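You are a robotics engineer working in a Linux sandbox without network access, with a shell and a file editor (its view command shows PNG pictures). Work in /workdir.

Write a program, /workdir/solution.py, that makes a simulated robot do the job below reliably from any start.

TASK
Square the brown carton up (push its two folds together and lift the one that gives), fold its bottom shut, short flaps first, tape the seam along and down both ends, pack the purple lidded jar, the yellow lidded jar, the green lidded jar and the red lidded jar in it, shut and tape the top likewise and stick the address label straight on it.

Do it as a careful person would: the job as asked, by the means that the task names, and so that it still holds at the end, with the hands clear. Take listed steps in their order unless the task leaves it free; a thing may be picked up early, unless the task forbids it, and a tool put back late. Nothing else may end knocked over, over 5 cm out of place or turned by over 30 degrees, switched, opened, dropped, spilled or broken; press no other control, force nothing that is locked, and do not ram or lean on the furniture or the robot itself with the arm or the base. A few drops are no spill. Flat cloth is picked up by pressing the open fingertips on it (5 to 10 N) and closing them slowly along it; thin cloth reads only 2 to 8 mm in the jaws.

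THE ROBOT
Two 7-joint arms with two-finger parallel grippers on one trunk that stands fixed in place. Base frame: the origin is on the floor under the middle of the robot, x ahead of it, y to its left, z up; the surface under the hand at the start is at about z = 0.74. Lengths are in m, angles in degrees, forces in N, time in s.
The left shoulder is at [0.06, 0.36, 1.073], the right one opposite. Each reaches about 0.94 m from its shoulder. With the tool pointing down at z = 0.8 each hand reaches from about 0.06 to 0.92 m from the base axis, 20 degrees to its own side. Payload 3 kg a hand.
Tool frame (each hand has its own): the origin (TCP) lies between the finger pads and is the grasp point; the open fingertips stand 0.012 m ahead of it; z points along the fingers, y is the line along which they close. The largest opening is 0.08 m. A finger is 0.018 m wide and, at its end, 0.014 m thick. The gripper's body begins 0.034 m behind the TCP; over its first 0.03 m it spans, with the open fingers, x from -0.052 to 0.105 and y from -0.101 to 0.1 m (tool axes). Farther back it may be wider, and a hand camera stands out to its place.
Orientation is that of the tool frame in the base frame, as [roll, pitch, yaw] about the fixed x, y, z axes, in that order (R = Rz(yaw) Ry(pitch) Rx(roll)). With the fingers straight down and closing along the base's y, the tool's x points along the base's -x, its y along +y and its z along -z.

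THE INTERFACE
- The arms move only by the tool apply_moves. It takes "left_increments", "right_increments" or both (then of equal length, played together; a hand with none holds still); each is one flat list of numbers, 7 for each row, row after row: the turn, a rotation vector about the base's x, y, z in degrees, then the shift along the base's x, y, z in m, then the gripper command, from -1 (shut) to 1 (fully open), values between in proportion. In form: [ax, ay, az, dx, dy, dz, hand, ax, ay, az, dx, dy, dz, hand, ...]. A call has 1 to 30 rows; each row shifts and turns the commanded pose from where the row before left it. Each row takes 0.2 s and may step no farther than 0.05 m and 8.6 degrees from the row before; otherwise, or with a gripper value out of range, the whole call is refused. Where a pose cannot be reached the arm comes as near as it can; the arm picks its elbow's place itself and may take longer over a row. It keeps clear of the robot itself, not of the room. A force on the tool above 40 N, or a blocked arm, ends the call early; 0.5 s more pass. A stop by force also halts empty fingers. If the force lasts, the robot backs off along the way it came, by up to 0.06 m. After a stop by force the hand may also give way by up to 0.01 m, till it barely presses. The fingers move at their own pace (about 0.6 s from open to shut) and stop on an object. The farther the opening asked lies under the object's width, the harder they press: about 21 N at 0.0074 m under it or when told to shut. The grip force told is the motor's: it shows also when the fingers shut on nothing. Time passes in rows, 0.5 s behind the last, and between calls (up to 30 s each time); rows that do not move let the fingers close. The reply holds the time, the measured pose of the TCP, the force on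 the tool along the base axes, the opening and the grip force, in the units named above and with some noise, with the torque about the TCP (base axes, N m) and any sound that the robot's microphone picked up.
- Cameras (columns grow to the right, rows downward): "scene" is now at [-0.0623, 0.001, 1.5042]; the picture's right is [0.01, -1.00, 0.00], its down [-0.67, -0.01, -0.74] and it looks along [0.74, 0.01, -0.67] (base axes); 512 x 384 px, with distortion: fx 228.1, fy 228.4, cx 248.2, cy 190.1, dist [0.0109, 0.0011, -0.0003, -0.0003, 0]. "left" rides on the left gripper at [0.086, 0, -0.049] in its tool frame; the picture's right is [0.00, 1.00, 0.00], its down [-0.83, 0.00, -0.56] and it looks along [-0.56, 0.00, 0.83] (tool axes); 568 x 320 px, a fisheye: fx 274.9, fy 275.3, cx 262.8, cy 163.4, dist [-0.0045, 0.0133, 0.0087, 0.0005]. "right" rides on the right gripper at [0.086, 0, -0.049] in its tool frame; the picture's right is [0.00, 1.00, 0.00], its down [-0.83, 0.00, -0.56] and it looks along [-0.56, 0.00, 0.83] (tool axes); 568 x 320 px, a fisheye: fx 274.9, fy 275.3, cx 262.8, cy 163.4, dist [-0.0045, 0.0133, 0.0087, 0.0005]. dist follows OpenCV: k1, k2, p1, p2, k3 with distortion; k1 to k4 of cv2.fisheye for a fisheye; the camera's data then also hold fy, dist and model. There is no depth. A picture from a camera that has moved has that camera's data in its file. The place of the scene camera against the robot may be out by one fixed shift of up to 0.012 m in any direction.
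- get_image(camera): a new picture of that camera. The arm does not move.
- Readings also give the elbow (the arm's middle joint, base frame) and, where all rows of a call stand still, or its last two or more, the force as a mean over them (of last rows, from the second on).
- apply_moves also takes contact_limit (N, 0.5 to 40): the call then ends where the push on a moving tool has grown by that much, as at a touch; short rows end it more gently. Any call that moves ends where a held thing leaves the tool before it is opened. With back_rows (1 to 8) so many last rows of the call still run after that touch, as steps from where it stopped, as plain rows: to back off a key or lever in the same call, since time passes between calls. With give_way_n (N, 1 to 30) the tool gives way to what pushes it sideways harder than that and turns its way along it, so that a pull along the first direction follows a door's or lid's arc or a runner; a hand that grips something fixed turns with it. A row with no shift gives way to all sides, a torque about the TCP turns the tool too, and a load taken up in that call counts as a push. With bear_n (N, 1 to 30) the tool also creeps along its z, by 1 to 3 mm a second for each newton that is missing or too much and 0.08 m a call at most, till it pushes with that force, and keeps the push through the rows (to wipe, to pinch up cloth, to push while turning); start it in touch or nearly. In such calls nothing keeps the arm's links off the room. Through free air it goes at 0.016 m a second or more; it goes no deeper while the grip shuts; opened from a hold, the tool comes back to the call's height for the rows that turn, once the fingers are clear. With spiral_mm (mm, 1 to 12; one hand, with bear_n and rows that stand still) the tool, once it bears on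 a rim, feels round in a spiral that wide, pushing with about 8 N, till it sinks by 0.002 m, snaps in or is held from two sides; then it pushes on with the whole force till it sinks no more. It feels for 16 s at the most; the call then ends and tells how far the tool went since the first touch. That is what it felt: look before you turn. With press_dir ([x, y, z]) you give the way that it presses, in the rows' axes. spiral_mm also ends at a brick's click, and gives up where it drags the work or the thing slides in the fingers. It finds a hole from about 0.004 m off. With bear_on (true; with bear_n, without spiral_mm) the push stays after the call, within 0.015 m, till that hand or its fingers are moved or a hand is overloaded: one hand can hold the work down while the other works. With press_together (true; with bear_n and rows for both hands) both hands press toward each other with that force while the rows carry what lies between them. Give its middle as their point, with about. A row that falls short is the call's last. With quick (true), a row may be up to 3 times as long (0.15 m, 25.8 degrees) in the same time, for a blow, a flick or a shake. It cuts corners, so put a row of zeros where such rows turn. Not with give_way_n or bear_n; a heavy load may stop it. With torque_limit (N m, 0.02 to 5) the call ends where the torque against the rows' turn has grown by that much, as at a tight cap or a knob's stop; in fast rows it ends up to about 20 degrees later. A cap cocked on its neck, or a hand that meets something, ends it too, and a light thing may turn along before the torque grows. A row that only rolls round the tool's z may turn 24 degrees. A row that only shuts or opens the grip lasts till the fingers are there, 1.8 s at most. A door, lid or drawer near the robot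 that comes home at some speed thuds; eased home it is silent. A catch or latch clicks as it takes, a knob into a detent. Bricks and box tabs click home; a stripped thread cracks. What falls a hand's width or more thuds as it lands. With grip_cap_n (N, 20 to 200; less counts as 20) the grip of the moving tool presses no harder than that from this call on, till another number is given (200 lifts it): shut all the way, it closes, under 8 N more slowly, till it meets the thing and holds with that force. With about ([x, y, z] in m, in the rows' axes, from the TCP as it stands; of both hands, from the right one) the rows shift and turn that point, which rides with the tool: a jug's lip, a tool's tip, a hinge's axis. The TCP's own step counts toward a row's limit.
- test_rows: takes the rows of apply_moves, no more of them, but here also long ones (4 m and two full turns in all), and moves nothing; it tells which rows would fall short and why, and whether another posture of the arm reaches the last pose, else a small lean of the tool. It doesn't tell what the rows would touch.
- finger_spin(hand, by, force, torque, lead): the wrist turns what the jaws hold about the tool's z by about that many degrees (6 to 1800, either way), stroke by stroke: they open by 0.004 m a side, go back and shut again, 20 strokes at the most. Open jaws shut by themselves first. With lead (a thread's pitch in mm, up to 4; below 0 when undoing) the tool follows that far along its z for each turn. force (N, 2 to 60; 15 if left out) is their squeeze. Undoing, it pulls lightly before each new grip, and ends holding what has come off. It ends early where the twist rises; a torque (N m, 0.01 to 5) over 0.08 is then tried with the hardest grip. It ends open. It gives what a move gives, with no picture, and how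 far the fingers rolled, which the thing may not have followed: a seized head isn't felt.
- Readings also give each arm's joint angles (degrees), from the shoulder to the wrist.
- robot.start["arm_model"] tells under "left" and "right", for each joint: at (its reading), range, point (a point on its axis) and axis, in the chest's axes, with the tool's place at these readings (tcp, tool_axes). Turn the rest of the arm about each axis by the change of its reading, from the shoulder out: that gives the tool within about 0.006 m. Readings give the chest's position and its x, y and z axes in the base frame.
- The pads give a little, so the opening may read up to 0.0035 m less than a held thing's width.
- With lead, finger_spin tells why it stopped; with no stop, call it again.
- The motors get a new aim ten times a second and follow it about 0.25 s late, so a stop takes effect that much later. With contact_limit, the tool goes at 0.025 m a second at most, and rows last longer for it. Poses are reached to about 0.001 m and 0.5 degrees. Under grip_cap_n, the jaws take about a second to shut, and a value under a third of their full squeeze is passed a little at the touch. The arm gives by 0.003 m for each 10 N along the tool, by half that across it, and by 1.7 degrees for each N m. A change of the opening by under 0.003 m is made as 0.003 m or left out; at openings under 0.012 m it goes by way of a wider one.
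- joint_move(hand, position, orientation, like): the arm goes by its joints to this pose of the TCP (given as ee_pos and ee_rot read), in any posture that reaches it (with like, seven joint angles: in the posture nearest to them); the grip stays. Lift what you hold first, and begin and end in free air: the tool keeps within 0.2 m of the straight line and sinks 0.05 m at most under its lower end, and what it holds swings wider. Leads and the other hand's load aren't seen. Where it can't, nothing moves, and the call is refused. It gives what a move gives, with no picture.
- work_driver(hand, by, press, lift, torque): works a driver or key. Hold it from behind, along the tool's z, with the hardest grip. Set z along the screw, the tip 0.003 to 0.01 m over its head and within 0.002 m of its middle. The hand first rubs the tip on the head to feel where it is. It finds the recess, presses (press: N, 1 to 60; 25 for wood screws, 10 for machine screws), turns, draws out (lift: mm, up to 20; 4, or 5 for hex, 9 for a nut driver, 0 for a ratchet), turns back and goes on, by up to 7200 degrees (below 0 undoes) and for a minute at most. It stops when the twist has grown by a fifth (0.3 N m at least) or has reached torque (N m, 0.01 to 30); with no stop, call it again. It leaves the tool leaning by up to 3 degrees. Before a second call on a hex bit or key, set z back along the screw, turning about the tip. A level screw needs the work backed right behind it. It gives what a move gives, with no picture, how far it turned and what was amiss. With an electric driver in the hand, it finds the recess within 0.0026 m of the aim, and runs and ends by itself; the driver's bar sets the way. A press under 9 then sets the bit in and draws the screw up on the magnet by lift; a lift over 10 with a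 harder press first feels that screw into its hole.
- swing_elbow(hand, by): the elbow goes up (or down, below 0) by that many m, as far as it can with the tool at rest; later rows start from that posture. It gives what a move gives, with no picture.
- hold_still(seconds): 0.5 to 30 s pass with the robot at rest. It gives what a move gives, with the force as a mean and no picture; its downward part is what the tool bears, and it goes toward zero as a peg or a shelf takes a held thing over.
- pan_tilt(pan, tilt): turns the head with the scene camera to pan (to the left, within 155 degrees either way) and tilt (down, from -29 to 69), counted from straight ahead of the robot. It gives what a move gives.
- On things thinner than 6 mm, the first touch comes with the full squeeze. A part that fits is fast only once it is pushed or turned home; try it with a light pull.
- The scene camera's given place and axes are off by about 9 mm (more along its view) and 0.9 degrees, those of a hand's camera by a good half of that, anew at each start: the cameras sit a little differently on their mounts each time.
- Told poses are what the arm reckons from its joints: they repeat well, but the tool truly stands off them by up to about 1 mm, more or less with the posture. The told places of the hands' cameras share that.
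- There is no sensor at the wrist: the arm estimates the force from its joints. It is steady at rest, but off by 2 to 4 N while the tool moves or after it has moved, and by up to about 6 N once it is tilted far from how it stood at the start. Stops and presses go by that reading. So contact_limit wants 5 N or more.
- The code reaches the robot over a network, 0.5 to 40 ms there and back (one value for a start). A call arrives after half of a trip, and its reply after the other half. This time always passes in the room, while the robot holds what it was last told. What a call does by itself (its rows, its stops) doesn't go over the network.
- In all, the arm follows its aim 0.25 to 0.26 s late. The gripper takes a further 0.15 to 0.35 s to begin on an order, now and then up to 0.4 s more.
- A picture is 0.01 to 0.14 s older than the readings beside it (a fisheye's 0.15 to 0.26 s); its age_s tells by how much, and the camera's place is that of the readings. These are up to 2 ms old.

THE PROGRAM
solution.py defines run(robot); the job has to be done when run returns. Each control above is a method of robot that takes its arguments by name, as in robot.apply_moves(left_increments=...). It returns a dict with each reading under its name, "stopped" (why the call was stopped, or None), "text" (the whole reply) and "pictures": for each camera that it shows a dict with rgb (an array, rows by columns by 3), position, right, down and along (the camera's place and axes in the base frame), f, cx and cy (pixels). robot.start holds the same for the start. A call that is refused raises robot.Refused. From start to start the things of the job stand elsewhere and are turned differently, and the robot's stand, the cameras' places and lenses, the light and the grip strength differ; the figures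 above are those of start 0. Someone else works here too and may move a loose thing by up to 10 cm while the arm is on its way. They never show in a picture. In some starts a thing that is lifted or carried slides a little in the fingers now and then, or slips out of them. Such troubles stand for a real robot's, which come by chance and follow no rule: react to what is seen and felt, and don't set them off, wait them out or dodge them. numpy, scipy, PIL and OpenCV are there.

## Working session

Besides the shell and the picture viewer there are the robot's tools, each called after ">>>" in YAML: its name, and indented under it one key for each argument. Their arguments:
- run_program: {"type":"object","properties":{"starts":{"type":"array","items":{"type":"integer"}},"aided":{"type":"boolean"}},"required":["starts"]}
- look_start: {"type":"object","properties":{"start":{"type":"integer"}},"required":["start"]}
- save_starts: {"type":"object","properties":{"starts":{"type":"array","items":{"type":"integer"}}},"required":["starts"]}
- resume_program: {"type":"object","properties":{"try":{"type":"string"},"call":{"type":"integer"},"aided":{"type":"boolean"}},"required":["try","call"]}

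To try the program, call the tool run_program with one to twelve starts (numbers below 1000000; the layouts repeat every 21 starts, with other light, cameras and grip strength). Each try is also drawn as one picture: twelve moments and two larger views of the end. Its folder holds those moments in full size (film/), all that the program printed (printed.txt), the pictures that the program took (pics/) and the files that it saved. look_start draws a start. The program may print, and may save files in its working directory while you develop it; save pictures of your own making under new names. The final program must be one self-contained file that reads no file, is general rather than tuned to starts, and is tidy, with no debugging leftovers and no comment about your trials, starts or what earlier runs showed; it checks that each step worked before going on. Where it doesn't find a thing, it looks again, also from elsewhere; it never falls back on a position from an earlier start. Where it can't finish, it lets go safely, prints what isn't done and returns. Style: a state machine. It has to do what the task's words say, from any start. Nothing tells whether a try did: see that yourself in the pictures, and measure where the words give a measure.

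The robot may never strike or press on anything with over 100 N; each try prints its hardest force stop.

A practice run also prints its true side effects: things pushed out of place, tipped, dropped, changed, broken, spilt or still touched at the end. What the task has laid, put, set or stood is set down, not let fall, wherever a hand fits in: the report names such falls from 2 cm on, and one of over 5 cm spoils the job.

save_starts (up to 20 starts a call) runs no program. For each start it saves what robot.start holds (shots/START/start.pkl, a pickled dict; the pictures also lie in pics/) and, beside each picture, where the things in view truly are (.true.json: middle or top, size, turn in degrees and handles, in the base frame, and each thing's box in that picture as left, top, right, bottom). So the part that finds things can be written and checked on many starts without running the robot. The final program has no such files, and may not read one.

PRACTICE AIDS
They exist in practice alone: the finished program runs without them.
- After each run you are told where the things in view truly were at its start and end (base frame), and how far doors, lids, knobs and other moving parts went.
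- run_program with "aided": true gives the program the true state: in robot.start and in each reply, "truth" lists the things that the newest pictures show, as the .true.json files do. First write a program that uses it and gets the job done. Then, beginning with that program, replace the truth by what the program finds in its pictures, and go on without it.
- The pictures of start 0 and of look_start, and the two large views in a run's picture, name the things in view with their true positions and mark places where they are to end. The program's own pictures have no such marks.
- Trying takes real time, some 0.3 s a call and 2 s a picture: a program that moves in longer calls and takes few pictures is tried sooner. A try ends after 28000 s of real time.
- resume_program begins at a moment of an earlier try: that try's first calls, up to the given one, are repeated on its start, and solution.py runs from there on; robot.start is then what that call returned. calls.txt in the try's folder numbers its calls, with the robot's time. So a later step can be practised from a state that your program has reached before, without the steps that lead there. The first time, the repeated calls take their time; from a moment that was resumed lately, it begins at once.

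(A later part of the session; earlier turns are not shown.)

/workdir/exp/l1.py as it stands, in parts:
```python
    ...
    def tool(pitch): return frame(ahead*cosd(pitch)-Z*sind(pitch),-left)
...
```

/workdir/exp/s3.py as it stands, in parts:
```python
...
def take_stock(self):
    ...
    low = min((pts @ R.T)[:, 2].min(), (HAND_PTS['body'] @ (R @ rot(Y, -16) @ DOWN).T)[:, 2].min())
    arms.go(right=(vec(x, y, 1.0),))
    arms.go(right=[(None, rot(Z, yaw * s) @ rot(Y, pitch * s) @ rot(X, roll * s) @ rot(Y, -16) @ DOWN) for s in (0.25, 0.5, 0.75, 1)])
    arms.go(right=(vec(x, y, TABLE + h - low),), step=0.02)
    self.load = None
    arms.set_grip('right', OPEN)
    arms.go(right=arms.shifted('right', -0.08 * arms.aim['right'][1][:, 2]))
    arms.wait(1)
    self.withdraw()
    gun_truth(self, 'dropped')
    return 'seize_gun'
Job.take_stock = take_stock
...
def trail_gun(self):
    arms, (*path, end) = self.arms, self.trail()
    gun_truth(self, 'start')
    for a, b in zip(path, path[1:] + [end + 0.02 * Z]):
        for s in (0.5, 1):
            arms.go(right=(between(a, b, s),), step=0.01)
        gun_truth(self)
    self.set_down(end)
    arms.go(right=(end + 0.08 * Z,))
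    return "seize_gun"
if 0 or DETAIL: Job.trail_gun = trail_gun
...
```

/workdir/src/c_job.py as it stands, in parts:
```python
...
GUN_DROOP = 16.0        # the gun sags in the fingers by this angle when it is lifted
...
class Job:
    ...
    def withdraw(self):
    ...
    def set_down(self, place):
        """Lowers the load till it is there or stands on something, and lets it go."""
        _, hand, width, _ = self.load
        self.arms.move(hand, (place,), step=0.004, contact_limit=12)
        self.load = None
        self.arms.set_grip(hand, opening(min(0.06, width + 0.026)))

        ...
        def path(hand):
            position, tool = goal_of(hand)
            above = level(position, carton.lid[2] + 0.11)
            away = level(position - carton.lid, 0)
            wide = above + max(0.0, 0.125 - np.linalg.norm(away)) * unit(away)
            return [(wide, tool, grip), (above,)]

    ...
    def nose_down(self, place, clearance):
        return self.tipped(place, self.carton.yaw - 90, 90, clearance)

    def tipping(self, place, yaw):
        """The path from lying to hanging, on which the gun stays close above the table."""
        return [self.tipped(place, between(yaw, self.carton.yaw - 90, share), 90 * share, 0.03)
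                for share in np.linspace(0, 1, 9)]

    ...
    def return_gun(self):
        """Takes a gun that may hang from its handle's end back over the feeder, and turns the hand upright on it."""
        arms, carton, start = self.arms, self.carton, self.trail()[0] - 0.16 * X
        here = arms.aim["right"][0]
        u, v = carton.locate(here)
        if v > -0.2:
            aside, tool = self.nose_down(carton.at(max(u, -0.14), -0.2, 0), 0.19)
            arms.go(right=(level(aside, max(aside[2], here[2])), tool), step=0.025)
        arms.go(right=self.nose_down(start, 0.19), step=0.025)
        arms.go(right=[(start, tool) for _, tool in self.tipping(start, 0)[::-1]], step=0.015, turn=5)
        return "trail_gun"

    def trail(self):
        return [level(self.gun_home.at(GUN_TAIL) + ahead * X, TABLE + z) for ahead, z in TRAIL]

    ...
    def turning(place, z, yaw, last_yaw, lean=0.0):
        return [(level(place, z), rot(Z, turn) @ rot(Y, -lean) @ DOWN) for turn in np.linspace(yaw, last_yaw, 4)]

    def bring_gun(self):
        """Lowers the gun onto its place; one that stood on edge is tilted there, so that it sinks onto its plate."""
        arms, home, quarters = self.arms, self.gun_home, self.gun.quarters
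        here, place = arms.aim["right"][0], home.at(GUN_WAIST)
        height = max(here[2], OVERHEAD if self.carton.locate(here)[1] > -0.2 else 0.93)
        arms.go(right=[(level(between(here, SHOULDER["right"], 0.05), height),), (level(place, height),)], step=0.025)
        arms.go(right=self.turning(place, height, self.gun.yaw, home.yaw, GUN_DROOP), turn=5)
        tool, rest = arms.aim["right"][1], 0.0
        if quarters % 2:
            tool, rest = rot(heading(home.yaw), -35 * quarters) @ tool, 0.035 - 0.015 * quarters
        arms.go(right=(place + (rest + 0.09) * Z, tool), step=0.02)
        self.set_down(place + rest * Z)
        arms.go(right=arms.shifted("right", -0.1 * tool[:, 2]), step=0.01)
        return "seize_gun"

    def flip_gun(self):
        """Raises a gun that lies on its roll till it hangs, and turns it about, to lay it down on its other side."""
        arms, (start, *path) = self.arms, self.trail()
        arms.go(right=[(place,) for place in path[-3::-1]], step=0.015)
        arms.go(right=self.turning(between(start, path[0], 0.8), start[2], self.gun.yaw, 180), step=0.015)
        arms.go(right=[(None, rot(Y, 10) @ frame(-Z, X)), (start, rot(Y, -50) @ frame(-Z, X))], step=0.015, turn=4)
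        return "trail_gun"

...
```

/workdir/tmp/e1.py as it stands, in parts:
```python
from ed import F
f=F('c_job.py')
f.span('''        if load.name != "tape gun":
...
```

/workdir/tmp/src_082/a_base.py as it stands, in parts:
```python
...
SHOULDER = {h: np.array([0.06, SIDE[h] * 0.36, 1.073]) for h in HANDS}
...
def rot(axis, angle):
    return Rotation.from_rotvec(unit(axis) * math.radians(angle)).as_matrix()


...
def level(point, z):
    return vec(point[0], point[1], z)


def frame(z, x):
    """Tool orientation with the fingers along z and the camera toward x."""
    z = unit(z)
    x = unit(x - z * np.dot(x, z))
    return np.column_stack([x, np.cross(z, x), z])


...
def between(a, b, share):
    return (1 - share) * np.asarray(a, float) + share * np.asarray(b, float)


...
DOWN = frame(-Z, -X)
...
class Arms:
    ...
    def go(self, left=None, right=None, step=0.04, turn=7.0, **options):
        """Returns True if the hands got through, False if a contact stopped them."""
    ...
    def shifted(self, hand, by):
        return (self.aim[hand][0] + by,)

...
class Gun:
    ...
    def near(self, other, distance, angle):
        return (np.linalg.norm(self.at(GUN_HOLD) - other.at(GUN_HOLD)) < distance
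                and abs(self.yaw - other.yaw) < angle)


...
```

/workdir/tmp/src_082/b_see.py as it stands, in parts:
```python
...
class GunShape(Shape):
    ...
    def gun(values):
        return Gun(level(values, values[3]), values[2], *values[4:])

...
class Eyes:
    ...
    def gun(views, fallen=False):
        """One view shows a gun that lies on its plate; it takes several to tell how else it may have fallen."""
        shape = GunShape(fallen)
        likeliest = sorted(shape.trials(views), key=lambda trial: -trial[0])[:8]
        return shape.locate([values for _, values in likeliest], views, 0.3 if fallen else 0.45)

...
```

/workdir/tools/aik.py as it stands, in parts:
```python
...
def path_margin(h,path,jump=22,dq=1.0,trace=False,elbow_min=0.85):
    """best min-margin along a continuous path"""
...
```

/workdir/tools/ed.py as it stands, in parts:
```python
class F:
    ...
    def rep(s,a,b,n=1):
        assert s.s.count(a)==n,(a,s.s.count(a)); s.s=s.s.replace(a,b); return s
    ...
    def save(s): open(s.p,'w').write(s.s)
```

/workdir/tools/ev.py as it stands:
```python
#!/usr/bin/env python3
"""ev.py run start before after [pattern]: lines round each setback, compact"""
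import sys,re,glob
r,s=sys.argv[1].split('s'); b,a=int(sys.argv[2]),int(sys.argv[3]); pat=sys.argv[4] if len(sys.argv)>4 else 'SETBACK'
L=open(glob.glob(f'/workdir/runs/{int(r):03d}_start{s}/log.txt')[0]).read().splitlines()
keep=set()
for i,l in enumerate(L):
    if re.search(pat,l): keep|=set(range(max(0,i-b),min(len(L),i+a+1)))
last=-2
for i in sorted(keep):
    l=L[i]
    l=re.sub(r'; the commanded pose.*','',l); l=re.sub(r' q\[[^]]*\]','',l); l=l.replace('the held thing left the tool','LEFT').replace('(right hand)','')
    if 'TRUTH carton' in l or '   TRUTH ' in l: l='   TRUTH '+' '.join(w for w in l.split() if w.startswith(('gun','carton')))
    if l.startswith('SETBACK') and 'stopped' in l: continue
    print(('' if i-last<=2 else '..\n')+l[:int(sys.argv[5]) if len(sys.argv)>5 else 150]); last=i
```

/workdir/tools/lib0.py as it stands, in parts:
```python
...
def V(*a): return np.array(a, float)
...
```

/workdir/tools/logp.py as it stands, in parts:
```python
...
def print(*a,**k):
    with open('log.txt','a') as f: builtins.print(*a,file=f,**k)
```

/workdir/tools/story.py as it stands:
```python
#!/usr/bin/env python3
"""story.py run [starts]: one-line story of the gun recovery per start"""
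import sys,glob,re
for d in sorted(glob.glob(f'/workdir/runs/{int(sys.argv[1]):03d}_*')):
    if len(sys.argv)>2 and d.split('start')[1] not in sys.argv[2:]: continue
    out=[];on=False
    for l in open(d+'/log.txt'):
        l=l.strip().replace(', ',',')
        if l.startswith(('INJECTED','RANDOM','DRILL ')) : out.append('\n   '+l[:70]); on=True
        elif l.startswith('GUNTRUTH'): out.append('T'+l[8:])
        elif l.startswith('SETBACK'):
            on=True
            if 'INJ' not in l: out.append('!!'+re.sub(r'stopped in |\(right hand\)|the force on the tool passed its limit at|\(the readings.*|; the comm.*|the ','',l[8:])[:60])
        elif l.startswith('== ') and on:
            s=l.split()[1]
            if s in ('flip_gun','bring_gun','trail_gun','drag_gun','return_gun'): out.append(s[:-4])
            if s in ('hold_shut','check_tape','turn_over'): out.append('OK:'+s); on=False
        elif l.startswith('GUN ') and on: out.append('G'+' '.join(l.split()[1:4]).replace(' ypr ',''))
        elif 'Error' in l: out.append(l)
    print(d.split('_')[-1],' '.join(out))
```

```bash
cd /workdir; python3 tools/story.py 83 | sed 's/GNone score \[\[[0-9.]*\]\] //g' | cut -c1-520; grep -h 'reach' runs/083_start*/log.txt | sed 's/approached as far as the arm can//' | cut -c1-260 | head -8
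```

```text
start0 
   DRILL ('caught',0.1) T hanging fresh [670,-257,983] [652,-269,1075] 87.0 98 return trail G[700,-501,769][0,0,0] bring G[682,-489,769][13,0,0] G[682,-489,769][13,0,0] 
   DRILL ('flip',) flip !!flip_gun row 7 : held thing left tool G[549,-201,758][-18,-4,178] bring G[679,-487,763][14,-3,181] flip trail !!trail_gun right hand fell short of its aim bring G[749,-469,753][14,-5,177] bring G[667,-486,757][14,-5,179] flip trail !!trail_gun right hand fell short of its aim bring G[749,-465,756][14,-4,179] bring G[668,-484,757][14,-4,178] flip trail !!trail_gun right hand fell short of its aim bring G[753,-468,752][14,-5,178] bring
start62 
   DRILL ('caught',0.1) T hanging fresh [674,-250,989] [654,-269,1080] 84.0 103 return !!return_gun row 6 : held thing left tool G[611,-239,762][-20,-3,179] bring G[656,-454,759][10,-5,181] flip !!flip_gun row 6 : held thing left tool G[598,-444,759][11,-4,181] bring G[657,-455,754][11,-5,178] flip trail !!trail_gun right hand fell short of its aim bring G[714,-450,759][10,-4,181] bring G[658,-454,756][9,-4,178] flip !!flip_gun right hand fell short of its aim bring G[712,-451,767][10,0,182] bring G[657,-459,760][1
start64 
   DRILL ('caught',0.1) T hanging fresh [672,-251,987] [653,-270,1078] 83.0 103 return trail G[683,-491,769][0,0,0] bring G[665,-480,769][14,0,0] G[665,-480,769][14,0,0] 
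   DRILL ('flip',) flip !!flip_gun row 4 : held thing left tool G[650,-474,769][12,0,0] G[650,-474,769][12,0,0] 
   DRILL ('caught',0.03) T hanging fresh [669,-288,1054] [652,-288,1147] 79.0 91 return trail G[609,-492,769][0,0,0] bring G[663,-480,769][14,0,0] G[664,-480,769][14,0,0] 
   DRILL ('flip',) flip trail !!trail_gun right hand fell short of its aim bring G[716,-473,769][13,0,0] bring G[667,-481,769][14,0,0] G[667,-481,769][14,0,0] 
   DRILL ('caught',0.105) T hanging fresh [672,-256,981] [653,-276,1072] 84.0 103 return trail G[687,-492,769][0,0,0] bring G[665,-482,769][14,0,0]
start66 
   DRILL ('caught',0.1) T hanging fresh [670,-253,988] [651,-272,1079] 85.0 103 return trail G[678,-467,769][0,0,0] bring G[660,-459,769][10,0,0] G[660,-459,769][10,0,0] 
   DRILL ('flip',) flip trail !!trail_gun right hand fell short of its aim bring !!bring_gun row 29 : held thing left tool !!seize_gun tape gun is not to be seen !!seize_gun tape gun is not to be seen !!seize_gun tape gun is not to be seen !!seize_gun tape gun is not to be seen !!seize_gun tape gun is not to be seen !!seize_gun tape gun is not to be seen !!seize_gun tape gun is not to be seen !!seize_gun tape gun is not to be seen !!seize_gun tape gun is not to be seen !!seize_gun tape gun is not to be seen !!seize
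129 t277 trail_gun:1489 |R [536,-501,941] F[-0.4,0.2,0.1] g22.1 q[-92,24,68,160,-6,-34,-208] >> right hand out of reach, : row 7 (row 7: joint 6, 7 at its end (1 is at the shoulder); short by 0.006 m and 0.0 degree
192 t430 trail_gun:1489 |R [534,-501,934] F[0.1,-1.3,0.5] g22.1 q[-90,24,66,160,-7,-33,-207] >> right hand out of reach, : row 8 (row 8: joint 6, 7 at its end (1 is at the shoulder); short by 0.011 m and 1.0 degree
255 t584 trail_gun:1489 |R [534,-500,937] F[-0.7,-2.3,-0.6] g22.1 q[-92,24,68,160,-6,-34,-208] >> right hand out of reach, : row 8 (row 8: joint 6, 7 at its end (1 is at the shoulder); short by 0.011 m and 1.0 degree
151 t310 trail_gun:1489 |R [523,-467,962] F[-3.8,4.2,2.3] g22.1 q[-101,21,84,165,1,-34,-208] >> right hand out of reach, : row 5 (row 5: joint 6, 7 at its end (1 is at the shoulder); short by 0.009 m and 0.0 degree
212 t459 flip_gun:1540 |R [792,-465,1075] F[-2.3,1.1,-6.3] g22.1 q[-164,-23,153,102,30,27,-209] >> right hand out of reach, : row 15 (row 15: joint 1, 7 at its end (1 is at the shoulder); short by 0.005 m and 3.0 degr
273 t606 flip_gun:1540 |R [792,-463,1074] F[-2.8,2.8,-3.6] g22.1 q[-164,-22,153,102,29,26,-208] >> right hand out of reach, : row 15 (row 15: joint 1, 7 at its end (1 is at the shoulder); short by 0.006 m and 4.0 degr
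131 t275 trail_gun:1489 |R [525,-490,950] F[1.3,0.0,-0.4] g21.9 q[-99,24,77,163,-4,-33,-209] >> right hand out of reach, : row 6 (row 6: joint 6, 7 at its end (1 is at the shoulder); short by 0.006 m and 0.0 degree
74 t152 trail_gun:1489 |R [527,-466,962] F[-0.9,-2.6,2.2] g22.0 q[-100,22,84,164,2,-34,-209] >> right hand out of reach, : row 5 (row 5: joint 6, 7 at its end (1 is at the shoulder); short by 0.011 m and 0.0 degree
```

```bash
cd /workdir && cat > tmp/k11.py <<'E'
import sys; sys.path.insert(0,'/workdir/tools')
from aik import *
np.set_printoptions(precision=0,suppress=True,linewidth=200)
TRAIL = ((0.2, 0.335), (0.08, 0.305), (-0.01, 0.277), (-0.09, 0.22), (-0.12, 0.16), (-0.09, 0.09), (0, 0.03))
def pose(x,y,z,yaw,lean): return V(x,y,z), rot(Z,yaw)@rot(Y,lean)@DOWN
def dense(W,n=6):
    out=[]
    for a,b in zip(W,W[1:]):
        for s in np.linspace(0,1,n,endpoint=False): out.append(pose(*(np.array(a)*(1-s)+np.array(b)*s)))
    return out+[pose(*W[-1])]
for tx,ty in ((0.615,-0.46),(0.635,-0.51),(0.61,-0.44)):
  for yaw,lean in ((180,20),(180,45),(168,45),(160,45),(168,38)):
    for leans in ((1,1,1,.6,.3,.2,.2),(1,1,1,1,1,1,1)):
        W=[(tx+.1,ty,1.075,yaw,-10)]+[(tx+a,ty,.74+z,yaw,lean*l) for (a,z),l in zip(TRAIL,leans)]
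        print(tx,ty,yaw,lean,leans[3],round(float(path_margin('right',dense(W))),0),end=' | ')
    print()
E
python3 tmp/k11.py; python3 tools/ev.py 83s0 3 0 'SETBACK flip' 130;python3 tools/ev.py 83s64 3 0 'SETBACK flip' 130;python3 tools/ev.py 83s62 3 0 'SETBACK (flip|ret).*left' 130
```

```text
0.615 -0.46 180 20 0.6 29.0 | 0.615 -0.46 180 20 1 23.0 | 
0.615 -0.46 180 45 0.6 25.0 | 0.615 -0.46 180 45 1 16.0 | 
0.615 -0.46 168 45 0.6 25.0 | 0.615 -0.46 168 45 1 13.0 | 
0.615 -0.46 160 45 0.6 25.0 | 0.615 -0.46 160 45 1 16.0 | 
0.615 -0.46 168 38 0.6 26.0 | 0.615 -0.46 168 38 1 26.0 | 
0.635 -0.51 180 20 0.6 35.0 | 0.635 -0.51 180 20 1 29.0 | 
0.635 -0.51 180 45 0.6 31.0 | 0.635 -0.51 180 45 1 20.0 | 
0.635 -0.51 168 45 0.6 30.0 | 0.635 -0.51 168 45 1 16.0 | 
0.635 -0.51 160 45 0.6 30.0 | 0.635 -0.51 160 45 1 17.0 | 
0.635 -0.51 168 38 0.6 32.0 | 0.635 -0.51 168 38 1 29.0 | 
0.61 -0.44 180 20 0.6 28.0 | 0.61 -0.44 180 20 1 21.0 | 
0.61 -0.44 180 45 0.6 23.0 | 0.61 -0.44 180 45 1 14.0 | 
0.61 -0.44 168 45 0.6 23.0 | 0.61 -0.44 168 45 1 13.0 | 
0.61 -0.44 160 45 0.6 23.0 | 0.61 -0.44 160 45 1 17.0 | 
0.61 -0.44 168 38 0.6 25.0 | 0.61 -0.44 168 38 1 25.0 | 
..
== flip_gun (after call 69)
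70 t136 flip_gun:1538 |R [715,-499,1044] F[-0.4,-1.2,-2.4] g22.1
71 t138 flip_gun:1539 |R [740,-499,1074] F[1.9,0.1,1.6] g0.0 STOP stopped in row 7 : LEFT
..
69 t133 grasp:1002 |R [622,-490,798] F[-0.8,1.6,-4.7] g21.9
== flip_gun (after call 69)
70 t134 flip_gun:1538 |R [583,-490,832] F[0.4,0.3,0.6] g0.0 STOP stopped in row 4 : LEFT
..
36 t52 return_gun:1479 |R [657,-465,1132] F[-0.5,-1.2,-6.8] g22.1
37 t58 return_gun:1480 |R [657,-466,1074] F[-0.6,1.4,-5.3] g22.1
38 t60 return_gun:1480 |R [657,-466,1075] F[-0.8,3.0,-0.9] g0.0 STOP stopped in row 6 : LEFT
..
91 t175 grasp:1002 |R [611,-461,790] F[-1.7,1.4,-3.6] g22.1
== flip_gun (after call 91)
92 t176 flip_gun:1538 |R [558,-463,840] F[-1.9,0.5,-0.7] g0.0 STOP stopped in row 6 : LEFT
```

```bash
cd /workdir && cat > tmp/e2.py <<'E'
from ed import F
f=F('c_job.py')
f.rep('''            arms.go(right=(level(aside, max(aside[2], here[2])), tool), step=0.025)
        arms.go(right=self.nose_down(start, 0.19), step=0.025)
        arms.go(right=[(start, tool) for _, tool in self.tipping(start, 0)[::-1]], step=0.015, turn=5)
''','''            arms.go(right=(level(aside, max(aside[2], here[2])), tool))
        arms.go(right=[self.nose_down(start, 0.19)] + [(start, tool) for _, tool in self.tipping(start, 0)[::-1]])
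''')
f.rep('''        arms, (*path, end) = self.arms, self.trail()
        arms.go(right=[(place,) for place in (*path, end + 0.02 * Z)], step=0.01)
''','''        arms, (*path, end), tool = self.arms, self.trail(), self.arms.aim["right"][1]
        arms.go(right=[(place, frame(between(tool[:, 2], -Z, upright), tool[:, 0]))
                       for place, upright in zip((*path, end + 0.02 * Z), (0, 0, 0, 0.5, 1, 1, 1))], step=0.02, turn=5)
''')
f.rep('''        arms.go(right=[(level(between(here, SHOULDER["right"], 0.05), height),), (level(place, height),)], step=0.025)
        arms.go(right=self.turning(place, height, self.gun.yaw, home.yaw, GUN_DROOP), turn=5)
''','''        if quarters % 2 == 0 and self.gun.near(home, 0.12, 25):     # near enough to be dragged
            height = here[2]
        arms.go(right=[(level(between(here, SHOULDER["right"], 0.05), height),), (level(place, height),)]
                + self.turning(place, height, self.gun.yaw, home.yaw, GUN_DROOP))
''')
f.rep('''        arms.go(right=(place + (rest + 0.09) * Z, tool), step=0.02)
''','''        arms.go(right=(level(place, min(height, place[2] + rest + 0.09)), tool), step=0.02)
''')
f.rep('''        arms.go(right=[(place,) for place in path[-3::-1]], step=0.015)
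        arms.go(right=self.turning(between(start, path[0], 0.8), start[2], self.gun.yaw, 180), step=0.015)
        arms.go(right=[(None, rot(Y, 10) @ frame(-Z, X)), (start, rot(Y, -50) @ frame(-Z, X))], step=0.015, turn=4)
''','''        turning = self.turning(between(start, path[0], 0.8), start[2], self.gun.yaw, 166)
        arms.go(right=[(place,) for place in path[-3::-1]] + turning, step=0.03)
        arms.go(right=[(None, rot(Y, 10) @ turning[-1][1]), (start, rot(Y, -42) @ turning[-1][1])], step=0.015, turn=5)
''')
f.save()
E
cd tools && PYTHONPATH=.:$PYTHONPATH python3 ../tmp/e2.py && cd .. && cat > exp/d1.py <<'E'
DETAIL=0
DRILLS=[('flip',),('caught',0.1),('flip',),('caught',0.03),('flip',),('drop',0,10,80,0.68,-0.45),('drop',0,10,-80,0.68,-0.45)]
E
python3 tools/build.py x=exp/d1.py,exp/s3.py strict=0 keep=0 && python3 -c "import solution"; for d in runs/07[28]_* runs/082_*; do echo -n "${d##*start}:"; grep -h -o 'hang [-0-9.]*' $d/log.txt | head -1 | tr '\n' ' '; done; echo; grep -h gripper_force tools/*.py | head -3
```

```text
42:hang 0.3 43:hang -7.3 44:hang -0.1 45:hang -3.8 46:hang -0.4 47:hang -3.2 48:hang -4.7 49:hang -2.5 50:hang -4.4 51:hang -3.3 52:hang 0.0 53:hang 0.0 54:hang 0.0 55:hang 0.0 56:hang 0.0 57:hang 0.0 58:hang 0.0 59:hang 0.0 60:hang 0.0 61:hang 0.0 1:11:hang -2.3 14:hang 0.0 15:hang -6.1 18:58:hang 0.0 60:62:64:hang 0.0 66:hang 0.0 
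            if robot.start[h+'_gripper_force']>5: s.grip[h]=-1
        print(tag,'t',l['time'],*[f"\n   {h}: {l[h+'_ee_pos']} {l[h+'_ee_rot']} F{l[h+'_wrist_force']} gap {l[h+'_finger_gap']} gf {l[h+'_gripper_force']} q{l[h+'_joint angles']}" for h in('left','right')])
```

>>> run_program:
  starts: [64,66,43,47]
  aided: true

```text
start 64: the program ran to its end; ended at 536 s after 279 calls; force stops 0; side effects: none; picture: runs/084_start64/film.png
truly, at the start (base frame, m): brown carton middle [0.724, 0.006, 0.742], turned -105.0 degrees; purple lidded jar middle [0.762, 0.29, 0.782], turned -98.0 degrees; brown carton inside top [0.681, 0.017, 0.813], turned -105.0 degrees; yellow lidded jar middle [0.762, 0.2, 0.782], turned -80.0 degrees; green lidded jar middle [0.848, 0.29, 0.782], turned -85.0 degrees; red lidded jar middle [0.848, 0.2, 0.782], turned -102.0 degrees; address label middle [0.849, -0.3, 0.815], turned -83.0 degrees; brown carton back bottom flap middle [0.605, -0.108, 0.751], turned to 0.0 degrees (shut 90.0, open 0.0); brown carton right bottom flap middle [0.602, -0.133, 0.744], turned to -0.0 degrees (shut 90.0, open 0.0); brown carton back wall middle [0.688, -0.13, 0.751], turned to 178.0 degrees (shut 90.0, open 0.0); brown carton front bottom flap middle [0.64, 0.028, 0.742], turned to 0.0 degrees (shut 90.0, open 0.0); brown carton left bottom flap middle [0.65, 0.051, 0.748], turned to 0.0 degrees (shut 90.0, open 0.0); brown carton back top flap middle [0.772, -0.152, 0.751], turned to 0.0 degrees (shut 90.0, open 0.0); brown carton left wall middle [0.73, 0.03, 0.748], turned to 2.0 degrees (shut 90.0, open 0.0); brown carton front top flap middle [0.807, -0.016, 0.742], turned to 0.0 degrees (shut 90.0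, open 0.0); brown carton left top flap middle [0.81, 0.009, 0.748], turned to 0.0 degrees (shut 90.0, open 0.0)
truly, at the end (base frame, m): brown carton middle [0.724, 0.006, 0.742], turned -105.0 degrees; purple lidded jar middle [0.762, 0.29, 0.782], turned -98.0 degrees; brown carton inside top [0.681, 0.017, 0.813], turned -105.0 degrees; yellow lidded jar middle [0.762, 0.2, 0.782], turned -80.0 degrees; green lidded jar middle [0.848, 0.29, 0.782], turned -85.0 degrees; red lidded jar middle [0.848, 0.2, 0.782], turned -102.0 degrees; address label middle [0.851, -0.301, 0.815], turned -82.0 degrees; brown carton right bottom flap middle [0.602, -0.133, 0.744], turned to -0.0 degrees (shut 90.0, open 0.0); brown carton back bottom flap middle [0.605, -0.108, 0.751], turned to 0.0 degrees (shut 90.0, open 0.0); brown carton back wall middle [0.688, -0.13, 0.751], turned to 178.0 degrees (shut 90.0, open 0.0); red tape gun middle [0.751, -0.443, 0.769], turned 14.0 degrees; brown carton left bottom flap middle [0.65, 0.051, 0.748], turned to 0.0 degrees (shut 90.0, open 0.0); brown carton back top flap middle [0.772, -0.152, 0.751], turned to 0.0 degrees (shut 90.0, open 0.0); parcel board middle [0.805, 0.245, 0.745], turned -90.0 degrees; brown carton front bottom flap middle [0.64, 0.028, 0.742], turned to 0.0 degrees (shut 90.0, open 0.0)
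truly, parts that move: brown carton back bottom flap turns from 90 (shut) to 0 (open) degrees: 0 at the start, 0 to 0 on the way, 0 at the end; brown carton right bottom flap turns from 90 (shut) to 0 (open) degrees: -0 at the start, -0 to -0 on the way, -0 at the end; brown carton back wall turns from 90 (shut) to 0 (open) degrees: 178 at the start, 178 to 178 on the way, 178 at the end; brown carton front bottom flap turns from 90 (shut) to 0 (open) degrees: 0 at the start, 0 to 0 on the way, 0 at the end; brown carton left bottom flap turns from 90 (shut) to 0 (open) degrees: 0 at the start, 0 to 0 on the way, 0 at the end; brown carton back top flap turns from 90 (shut) to 0 (open) degrees: 0 at the start, 0 to 0 on the way, 0 at the end; brown carton left wall turns from 90 (shut) to 0 (open) degrees: 2 at the start, 2 to 2 on the way, 2 at the end; brown carton front top flap turns from 90 (shut) to 0 (open) degrees: 0 at the start, 0 to 0 on the way, 0 at the end
Setback in trail_gun: the right hand fell short of its aim
Setback in flip_gun: stopped in row 4 (right hand): the held thing left the tool; the commanded pose is now the measured one
Setback in take_stock: the right hand fell short of its aim
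Setback in return_gun: the right hand fell short of its aim
Setback in return_gun: the right hand fell short of its aim
Setback in return_gun: the right hand fell short of its aim
Setback in return_gun: the right hand fell short of its aim
Setback in return_gun: the right hand fell short of its aim
Setback in return_gun: the right hand fell short of its aim
Not done: shutting and taping the bottom; packing the purple jar; packing the yellow jar; packing the green jar; packing the red jar; shutting and taping the top; putting the tape gun back; sticking the label on straight

start 66: the program ran to its end; ended at 526 s after 244 calls; force stops 0; side effects: none; picture: runs/084_start66/film.png
truly, at the start (base frame, m): brown carton middle [0.722, -0.006, 0.742], turned -103.0 degrees; purple lidded jar middle [0.748, 0.287, 0.782], turned -85.0 degrees; brown carton inside top [0.678, 0.004, 0.813], turned -103.0 degrees; yellow lidded jar middle [0.768, 0.199, 0.782], turned -67.0 degrees; green lidded jar middle [0.832, 0.306, 0.782], turned -72.0 degrees; red lidded jar middle [0.852, 0.218, 0.782], turned -89.0 degrees; address label middle [0.848, -0.295, 0.815], turned -93.0 degrees; brown carton back bottom flap middle [0.606, -0.123, 0.751], turned to 0.0 degrees (shut 90.0, open 0.0); brown carton right bottom flap middle [0.604, -0.148, 0.744], turned to -0.0 degrees (shut 90.0, open 0.0); brown carton back wall middle [0.69, -0.142, 0.751], turned to 178.0 degrees (shut 90.0, open 0.0); brown carton front bottom flap middle [0.637, 0.014, 0.742], turned to 0.0 degrees (shut 90.0, open 0.0); parcel board middle [0.8, 0.253, 0.745], turned -77.0 degrees; brown carton left bottom flap middle [0.647, 0.037, 0.748], turned to 0.0 degrees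 (shut 90.0, open 0.0); brown carton back top flap middle [0.774, -0.162, 0.751], turned to 0.0 degrees (shut 90.0, open 0.0); brown carton left wall middle [0.727, 0.018, 0.748], turned to 2.0 degrees (shut 90.0, open 0.0); brown carton front top flap middle [0.806, -0.026, 0.742], turned to 0.0 degrees (shut 90.0, open 0.0)
truly, at the end (base frame, m): purple lidded jar middle [0.748, 0.287, 0.782], turned -85.0 degrees; brown carton inside top [0.678, 0.004, 0.813], turned -103.0 degrees; yellow lidded jar middle [0.768, 0.199, 0.782], turned -67.0 degrees; green lidded jar middle [0.832, 0.306, 0.782], turned -72.0 degrees; red lidded jar middle [0.852, 0.218, 0.782], turned -89.0 degrees; address label middle [0.848, -0.295, 0.815], turned -93.0 degrees; brown carton right bottom flap middle [0.604, -0.148, 0.744], turned to -0.0 degrees (shut 90.0, open 0.0); brown carton back bottom flap middle [0.606, -0.123, 0.751], turned to 0.0 degrees (shut 90.0, open 0.0); brown carton back wall middle [0.69, -0.142, 0.751], turned to 178.0 degrees (shut 90.0, open 0.0); brown carton back top flap middle [0.774, -0.162, 0.751], turned to 0.0 degrees (shut 90.0, open 0.0); parcel board middle [0.8, 0.253, 0.745], turned -77.0 degrees; brown carton left bottom flap middle [0.647, 0.037, 0.748], turned to 0.0 degrees (shut 90.0, open 0.0); brown carton front bottom flap middle [0.637, 0.014, 0.742], turned to 0.0 degrees (shut 90.0, open 0.0); red tape gun middle [0.802, -0.451, 0.767], turned 11.0 degrees; label feeder middle [0.874, -0.296, 0.777], turned -93.0 degrees
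truly, parts that move: brown carton back bottom flap turns from 90 (shut) to 0 (open) degrees: 0 at the start, 0 to 0 on the way, 0 at the end; brown carton right bottom flap turns from 90 (shut) to 0 (open) degrees: -0 at the start, -0 to -0 on the way, -0 at the end; brown carton back wall turns from 90 (shut) to 0 (open) degrees: 178 at the start, 178 to 178 on the way, 178 at the end; brown carton front bottom flap turns from 90 (shut) to 0 (open) degrees: 0 at the start, 0 to 0 on the way, 0 at the end; brown carton left bottom flap turns from 90 (shut) to 0 (open) degrees: 0 at the start, 0 to 0 on the way, 0 at the end; brown carton back top flap turns from 90 (shut) to 0 (open) degrees: 0 at the start, 0 to 0 on the way, 0 at the end; brown carton left wall turns from 90 (shut) to 0 (open) degrees: 2 at the start, 2 to 2 on the way, 2 at the end; brown carton front top flap turns from 90 (shut) to 0 (open) degrees: 0 at the start, 0 to 0 on the way, 0 at the end
Setback in trail_gun: the right hand fell short of its aim
Setback in trail_gun: the right hand fell short of its aim
Setback in trail_gun: the right hand fell short of its aim
Not done: shutting and taping the bottom; packing the purple jar; packing the yellow jar; packing the green jar; packing the red jar; shutting and taping the top; putting the tape gun back; sticking the label on straight

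start 43: the program ran to its end; ended at 968 s after 450 calls; force stops 0; side effects: none; picture: runs/084_start43/film.png
truly, at the start (base frame, m): brown carton middle [0.724, 0.006, 0.742], turned -105.0 degrees; purple lidded jar middle [0.762, 0.29, 0.782], turned -98.0 degrees; brown carton inside top [0.681, 0.017, 0.813], turned -105.0 degrees; yellow lidded jar middle [0.762, 0.2, 0.782], turned -80.0 degrees; green lidded jar middle [0.848, 0.29, 0.782], turned -85.0 degrees; red lidded jar middle [0.848, 0.2, 0.782], turned -102.0 degrees; address label middle [0.849, -0.3, 0.815], turned -83.0 degrees; brown carton back bottom flap middle [0.605, -0.108, 0.751], turned to 0.0 degrees (shut 90.0, open 0.0); brown carton right bottom flap middle [0.602, -0.133, 0.744], turned to -0.0 degrees (shut 90.0, open 0.0); brown carton back wall middle [0.688, -0.13, 0.751], turned to 178.0 degrees (shut 90.0, open 0.0); brown carton back top flap middle [0.772, -0.152, 0.751], turned to 0.0 degrees (shut 90.0, open 0.0); brown carton front bottom flap middle [0.64, 0.028, 0.742], turned to 0.0 degrees (shut 90.0, open 0.0); brown carton left bottom flap middle [0.65, 0.051, 0.748], turned to 0.0 degrees (shut 90.0, open 0.0); brown carton left wall middle [0.73, 0.03, 0.748], turned to 2.0 degrees (shut 90.0, open 0.0); brown carton front top flap middle [0.807, -0.016, 0.742], turned to 0.0 degrees (shut 90.0, open 0.0); brown carton left top flap middle [0.81, 0.009, 0.748], turned to 0.0 degrees (shut 90.0, open 0.0)
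truly, at the end (base frame, m): brown carton middle [0.724, 0.006, 0.742], turned -105.0 degrees; purple lidded jar middle [0.762, 0.29, 0.782], turned -98.0 degrees; brown carton inside top [0.681, 0.017, 0.813], turned -105.0 degrees; yellow lidded jar middle [0.762, 0.2, 0.782], turned -80.0 degrees; green lidded jar middle [0.848, 0.29, 0.782], turned -85.0 degrees; red lidded jar middle [0.848, 0.2, 0.782], turned -102.0 degrees; address label middle [0.849, -0.3, 0.815], turned -83.0 degrees; brown carton right bottom flap middle [0.602, -0.133, 0.744], turned to -0.0 degrees (shut 90.0, open 0.0); brown carton back bottom flap middle [0.605, -0.108, 0.751], turned to 0.0 degrees (shut 90.0, open 0.0); brown carton back wall middle [0.688, -0.13, 0.751], turned to 178.0 degrees (shut 90.0, open 0.0); brown carton left bottom flap middle [0.65, 0.051, 0.748], turned to 0.0 degrees (shut 90.0, open 0.0); brown carton back top flap middle [0.772, -0.152, 0.751], turned to 0.0 degrees (shut 90.0, open 0.0); parcel board middle [0.805, 0.245, 0.745], turned -90.0 degrees; brown carton front bottom flap middle [0.64, 0.028, 0.742], turned to 0.0 degrees (shut 90.0, open 0.0); red tape gun middle [0.859, -0.403, 0.808], turned -101.0 degrees
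truly, parts that move: brown carton back bottom flap turns from 90 (shut) to 0 (open) degrees: 0 at the start, 0 to 0 on the way, 0 at the end; brown carton right bottom flap turns from 90 (shut) to 0 (open) degrees: -0 at the start, -0 to -0 on the way, -0 at the end; brown carton back wall turns from 90 (shut) to 0 (open) degrees: 178 at the start, 178 to 178 on the way, 178 at the end; brown carton back top flap turns from 90 (shut) to 0 (open) degrees: 0 at the start, 0 to 0 on the way, 0 at the end; brown carton front bottom flap turns from 90 (shut) to 0 (open) degrees: 0 at the start, 0 to 0 on the way, 0 at the end; brown carton left bottom flap turns from 90 (shut) to 0 (open) degrees: 0 at the start, 0 to 0 on the way, 0 at the end; brown carton left wall turns from 90 (shut) to 0 (open) degrees: 2 at the start, 2 to 2 on the way, 2 at the end; brown carton front top flap turns from 90 (shut) to 0 (open) degrees: 0 at the start, 0 to 0 on the way, 0 at the end
Setback in trail_gun: the right hand fell short of its aim
Setback in trail_gun: the right hand fell short of its aim
Setback in flip_gun: stopped in row 12 (right hand): the held thing left the tool; the commanded pose is now the measured one
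Setback in seize_gun: the right hand fell short of its aim
Setback in seize_gun: the right hand fell short of its aim
Setback in seize_gun: the right hand fell short of its aim
Setback in seize_gun: the right hand fell short of its aim
Setback in seize_gun: the right hand fell short of its aim
Setback in seize_gun: the right hand fell short of its aim
Setback in seize_gun: the right hand fell short of its aim
Setback in seize_gun: the right hand fell short of its aim
Setback in seize_gun: the right hand fell short of its aim
Not done: shutting and taping the bottom; packing the purple jar; packing the yellow jar; packing the green jar; packing the red jar; shutting and taping the top; putting the tape gun back; sticking the label on straight

start 47: the program ran to its end; ended at 532 s after 244 calls; force stops 0; side effects: none; picture: runs/084_start47/film.png
truly, at the start (base frame, m): brown carton middle [0.723, 0.013, 0.742], turned -83.0 degrees; purple lidded jar middle [0.765, 0.3, 0.782], turned -103.0 degrees; brown carton inside top [0.679, 0.008, 0.813], turned -83.0 degrees; yellow lidded jar middle [0.757, 0.21, 0.782], turned -85.0 degrees; green lidded jar middle [0.851, 0.292, 0.782], turned -90.0 degrees; red lidded jar middle [0.842, 0.202, 0.782], turned -107.0 degrees; address label middle [0.834, -0.285, 0.815], turned -82.0 degrees; brown carton back bottom flap middle [0.655, -0.136, 0.751], turned to 0.0 degrees (shut 90.0, open 0.0); brown carton front bottom flap middle [0.638, 0.003, 0.742], turned to 0.0 degrees (shut 90.0, open 0.0); brown carton back wall middle [0.74, -0.126, 0.751], turned to 178.0 degrees (shut 90.0, open 0.0); brown carton left bottom flap middle [0.639, 0.028, 0.748], turned to 0.0 degrees (shut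 90.0, open 0.0); brown carton left wall middle [0.72, 0.038, 0.748], turned to 2.0 degrees (shut 90.0, open 0.0); brown carton back top flap middle [0.826, -0.115, 0.751], turned to 0.0 degrees (shut 90.0, open 0.0); parcel board middle [0.804, 0.251, 0.745], turned -95.0 degrees; brown carton front top flap middle [0.809, 0.024, 0.742], turned to 0.0 degrees (shut 90.0, open 0.0); brown carton left top flap middle [0.802, 0.048, 0.748], turned to 0.0 degrees (shut 90.0, open 0.0)
truly, at the end (base frame, m): brown carton middle [0.723, 0.013, 0.742], turned -83.0 degrees; purple lidded jar middle [0.765, 0.3, 0.782], turned -103.0 degrees; brown carton inside top [0.679, 0.008, 0.813], turned -83.0 degrees; yellow lidded jar middle [0.757, 0.21, 0.782], turned -85.0 degrees; green lidded jar middle [0.851, 0.292, 0.782], turned -90.0 degrees; red lidded jar middle [0.842, 0.202, 0.782], turned -107.0 degrees; address label middle [0.834, -0.285, 0.815], turned -82.0 degrees; brown carton back bottom flap middle [0.655, -0.136, 0.751], turned to 0.0 degrees (shut 90.0, open 0.0); brown carton back wall middle [0.74, -0.126, 0.751], turned to 178.0 degrees (shut 90.0, open 0.0); parcel board middle [0.804, 0.251, 0.745], turned -95.0 degrees; brown carton left bottom flap middle [0.639, 0.028, 0.748], turned to 0.0 degrees (shut 90.0, open 0.0); label feeder middle [0.859, -0.282, 0.777], turned -82.0 degrees; red tape gun middle [0.807, -0.442, 0.767], turned 10.0 degrees; brown carton front bottom flap middle [0.638, 0.003, 0.742], turned to 0.0 degrees (shut 90.0, open 0.0); brown carton left wall middle [0.72, 0.038, 0.748], turned to 2.0 degrees (shut 90.0, open 0.0)
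truly, parts that move: brown carton back bottom flap turns from 90 (shut) to 0 (open) degrees: 0 at the start, 0 to 0 on the way, 0 at the end; brown carton front bottom flap turns from 90 (shut) to 0 (open) degrees: 0 at the start, 0 to 0 on the way, 0 at the end; brown carton back wall turns from 90 (shut) to 0 (open) degrees: 178 at the start, 178 to 178 on the way, 178 at the end; brown carton left bottom flap turns from 90 (shut) to 0 (open) degrees: 0 at the start, 0 to 0 on the way, 0 at the end; brown carton left wall turns from 90 (shut) to 0 (open) degrees: 2 at the start, 2 to 2 on the way, 2 at the end; brown carton back top flap turns from 90 (shut) to 0 (open) degrees: 0 at the start, 0 to 0 on the way, 0 at the end; brown carton front top flap turns from 90 (shut) to 0 (open) degrees: 0 at the start, 0 to 0 on the way, 0 at the end; brown carton left top flap turns from 90 (shut) to 0 (open) degrees: 0 at the start, 0 to 0 on the way, 0 at the end
Setback in trail_gun: the right hand fell short of its aim
Setback in trail_gun: the right hand fell short of its aim
Setback in trail_gun: the right hand fell short of its aim
Not done: shutting and taping the bottom; packing the purple jar; packing the yellow jar; packing the green jar; packing the red jar; shutting and taping the top; putting the tape gun back; sticking the label on straight
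```

```bash
cd /workdir && python3 tools/story.py 84 | sed 's/GNone score \[\[[0-9.]*\]\] //g' | cut -c1-330; for s in 64 66 43 47; do grep -h 'reach' runs/084_start$s/log.txt | sed 's/approached as far as the arm can//; s/right hand out of reach//;s/(1 is at the shoulder)//' | cut -c1-200 | head -3; done; grep -B8 -m1 'SETBACK trail' runs/084_start47/log.txt | cut -c1-130; grep -B6 -m1 'SETBACK flip' runs/084_start43/log.txt | cut -c1-130;  grep -B4 -A3 -m1 'SETBACK take_stock' runs/084_start64/log.txt | cut -c1-230
```

```text
start43 
   DRILL ('flip',) flip trail G[662,-503,760][-18,-4,181] bring G[664,-481,759][14,-4,181] flip trail !!trail_gun right hand fell short of its aim bring G[718,-466,759][15,-4,180] bring G[658,-482,759][15,-4,181] flip trail !!trail_gun right hand fell short of its aim bring G[722,-462,752][14,-5,179] bring G[654,-482,759][15,-4,
start47 
   DRILL ('flip',) flip trail G[664,-480,760][-19,-4,181] bring G[655,-453,757][10,-5,180] flip trail !!trail_gun right hand fell short of its aim bring G[718,-443,757][9,-4,177] bring G[652,-456,753][9,-5,180] flip trail !!trail_gun right hand fell short of its aim bring G[712,-444,757][9,-4,178] bring G[647,-455,757][10,-4,179
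start64 
   DRILL ('flip',) flip trail G[668,-506,767][-19,0,182] bring G[657,-481,760][15,-4,181] flip trail !!trail_gun right hand fell short of its aim bring G[720,-466,760][14,-4,181] bring G[659,-481,759][14,-4,181] flip !!flip_gun row 4 : held thing left tool G[606,-465,759][14,-4,181] bring G[660,-482,759][14,-4,181] flip trail G[
   DRILL ('caught',0.1) !!take_stock right hand fell short of its aim return !!return_gun right hand fell short of its aim return !!return_gun right hand fell short of its aim return !!return_gun right hand fell short of its aim return !!return_gun right hand fell short of its aim return !!return_gun right hand fell short of its
start66 
   DRILL ('flip',) flip trail G[661,-479,761][-18,-4,181] bring G[657,-460,760][11,-4,181] flip trail !!trail_gun right hand fell short of its aim bring G[715,-450,760][11,-4,181] bring G[658,-459,760][10,-4,181] flip trail !!trail_gun right hand fell short of its aim bring G[717,-450,760][11,-4,181] bring G[651,-456,760][10,-4,
89 t181 trail_gun:1488 |R [811,-490,1074] F[0.6,0.3,-4.8] g21.9 q[-163,-27,152,99,47,21,-209] >> , : row 2 (row 2: joint 1, 7 at its end ; short by 0.01 m and 1.0 degrees
231 t496 take_stock:2098 |R [705,-471,1024] F[-0.6,-0.7,-2.1] g21.9 q[-164,-73,91,52,85,134,15] >> , : row 20 (row 20: joint 1 at its end ; short by 0.005 m and 3.0 degrees
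236 t498 recover:956 |R [705,-469,1030] F[0.3,0.8,-3.7] g21.9 q[-164,-73,91,53,84,133,14] >> , : row 1 (row 1: joint 1 at its end ; short by 0.01 m and 0.0 degrees)
89 t175 trail_gun:1488 |R [757,-465,1061] F[-0.9,0.6,-3.2] g22.0 q[-163,-17,156,114,43,12,-209] >> , : row 5 (row 5: joint 1, 7 at its end ; short by 0.01 m and 1.0 degrees
148 t306 trail_gun:1488 |R [773,-465,1065] F[-0.7,-1.0,-4.4] g22.0 q[-164,-19,157,110,44,14,-209] >> , : row 4 (row 4: joint 1, 7 at its end ; short by 0.01 m and 1.0 degrees
207 t442 trail_gun:1488 |R [749,-463,1059] F[-1.6,1.2,-2.7] g22.0 q[-164,-16,158,116,44,11,-209] >> , : row 6 (row 6: joint 1, 7 at its end ; short by 0.019 m and 1.0 degree
89 t182 trail_gun:1488 |R [814,-489,1074] F[2.1,-2.6,-5.5] g22.0 q[-163,-27,151,99,48,21,-209] >> , : row 2 (row 2: joint 1, 7 at its end ; short by 0.01 m and 1.0 degrees
148 t316 trail_gun:1488 |R [812,-490,1073] F[0.9,-1.3,-4.2] g22.0 q[-163,-27,151,99,47,20,-210] >> , : row 2 (row 2: joint 1, 7 at its end ; short by 0.01 m and 1.0 degrees
231 t507 seize_gun:1512 |R [881,-359,867] F[1.5,-1.3,-1.0] g60.1 >> , : row 8 (row 8: the arm is stretched; short by 0.03 m and 0.0 degrees)
89 t177 trail_gun:1488 |R [756,-464,1062] F[0.5,0.5,-6.5] g22.0 q[-164,-17,157,114,44,12,-209] >> , : row 5 (row 5: joint 1, 7 at its end ; short by 0.01 m and 1.0 degrees
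148 t310 trail_gun:1488 |R [757,-464,1062] F[0.8,1.4,-4.6] g22.0 q[-163,-17,156,114,44,12,-209] >> , : row 5 (row 5: joint 1, 7 at its end ; short by 0.01 m and 1.0 degrees
207 t445 trail_gun:1488 |R [765,-466,1063] F[-0.2,-0.1,-6.2] g22.0 q[-164,-18,157,112,43,14,-208] >> , : row 5 (row 5: joint 1, 7 at its end ; short by 0.018 m and 1.0 degree
84 t161 grasp:998 |R [612,-461,760] F[-0.2,2.0,0.3] g22.0
85 t162 grasp:1002 |R [612,-461,789] F[0.7,0.1,-3.9] g22.0
== flip_gun (after call 85)
86 t169 flip_gun:1541 |R [720,-467,1075] F[-1.8,0.2,-3.6] g22.0
87 t172 flip_gun:1541 |R [720,-466,1076] F[0.1,0.3,-4.6] g22.0
88 t176 flip_gun:1542 |R [816,-466,1075] F[0.8,1.7,-5.0] g22.0 q[-159,-27,149,99,48,20,-209]
== trail_gun (after call 88)
89 t177 trail_gun:1488 |R [756,-464,1062] F[0.5,0.5,-6.5] g22.0 q[-164,-17,157,114,44,12,-209] >> right hand out of reach, approac
SETBACK trail_gun the right hand fell short of its aim
202 t436 grasp:998 |R [613,-493,759] F[1.3,-0.4,-0.8] g22.0
203 t437 grasp:1002 |R [612,-492,788] F[-0.2,0.1,-3.0] g22.0 T[0.03,0.53,-0.07]
== flip_gun (after call 203)
204 t444 flip_gun:1541 |R [726,-490,1074] F[-1.7,-1.4,-3.4] g22.0
205 t447 flip_gun:1541 |R [726,-490,1074] F[-1.9,-1.6,-4.0] g22.0
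206 t450 flip_gun:1542 |R [809,-490,1074] F[-0.2,-2.3,-1.4] g0.0 q[-152,-32,135,95,49,33,-207] STOP stopped in row 12 (right hand)
SETBACK flip_gun stopped in row 12 (right hand): the held thing left the tool; the commanded pose is now the measured one
228 t488 grasp_gun:2145 |R [609,-494,766] F[0.3,-1.3,2.0] g50.0
229 t490 grasp:998 |R [609,-494,766] F[1.2,-0.7,1.8] g21.9
230 t491 grasp:1002 |R [608,-494,796] F[0.6,0.4,-3.8] g21.9
231 t496 take_stock:2098 |R [705,-471,1024] F[-0.6,-0.7,-2.1] g21.9 q[-164,-73,91,52,85,134,15] >> right hand out of reach, approached as far as the arm can: row 20 (row 20: joint 1 at its end (1 is at the shoulder); short by 0.00
SETBACK take_stock the right hand fell short of its aim
   TRUTH carton[724,6,742]y-105t0 purple[762,290,782]y-98t0 yellow[762,200,782]y-80t0 green[848,290,782]y-85t0 red[848,200,782]y-102t0 label[851,-301,815]y-82t0 gun[761,-505,890]y-48t65
== recover (after call 234)
235 t497 recover:950 |L [520,300,1050] F[-0.6,0.3,0.0] g80.1 |R [705,-470,1025] F[0.4,0.2,-1.8] g21.9 q[-163,-73,91,54,84,133,14]
```

```bash
cd /workdir && cat > tmp/e3.py <<'E'
from ed import F
f=F('c_job.py')
f.rep('''        self.set_down(end)
        arms.go(right=(end + 0.08 * Z,))
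''','''        self.set_down(end)
        self.withdraw()
''')
f.rep('''        arms.go(right=arms.shifted("right", -0.1 * tool[:, 2]), step=0.01)
        return "seize_gun"
''','''        self.withdraw()
        return "seize_gun"
''')
f.save()
E
cd tools && PYTHONPATH=.:$PYTHONPATH python3 ../tmp/e3.py && cd .. && python3 tools/build.py x=exp/d1.py,exp/s3.py strict=0 keep=0 && python3 -c "import solution"
```

```text
(no output)
```

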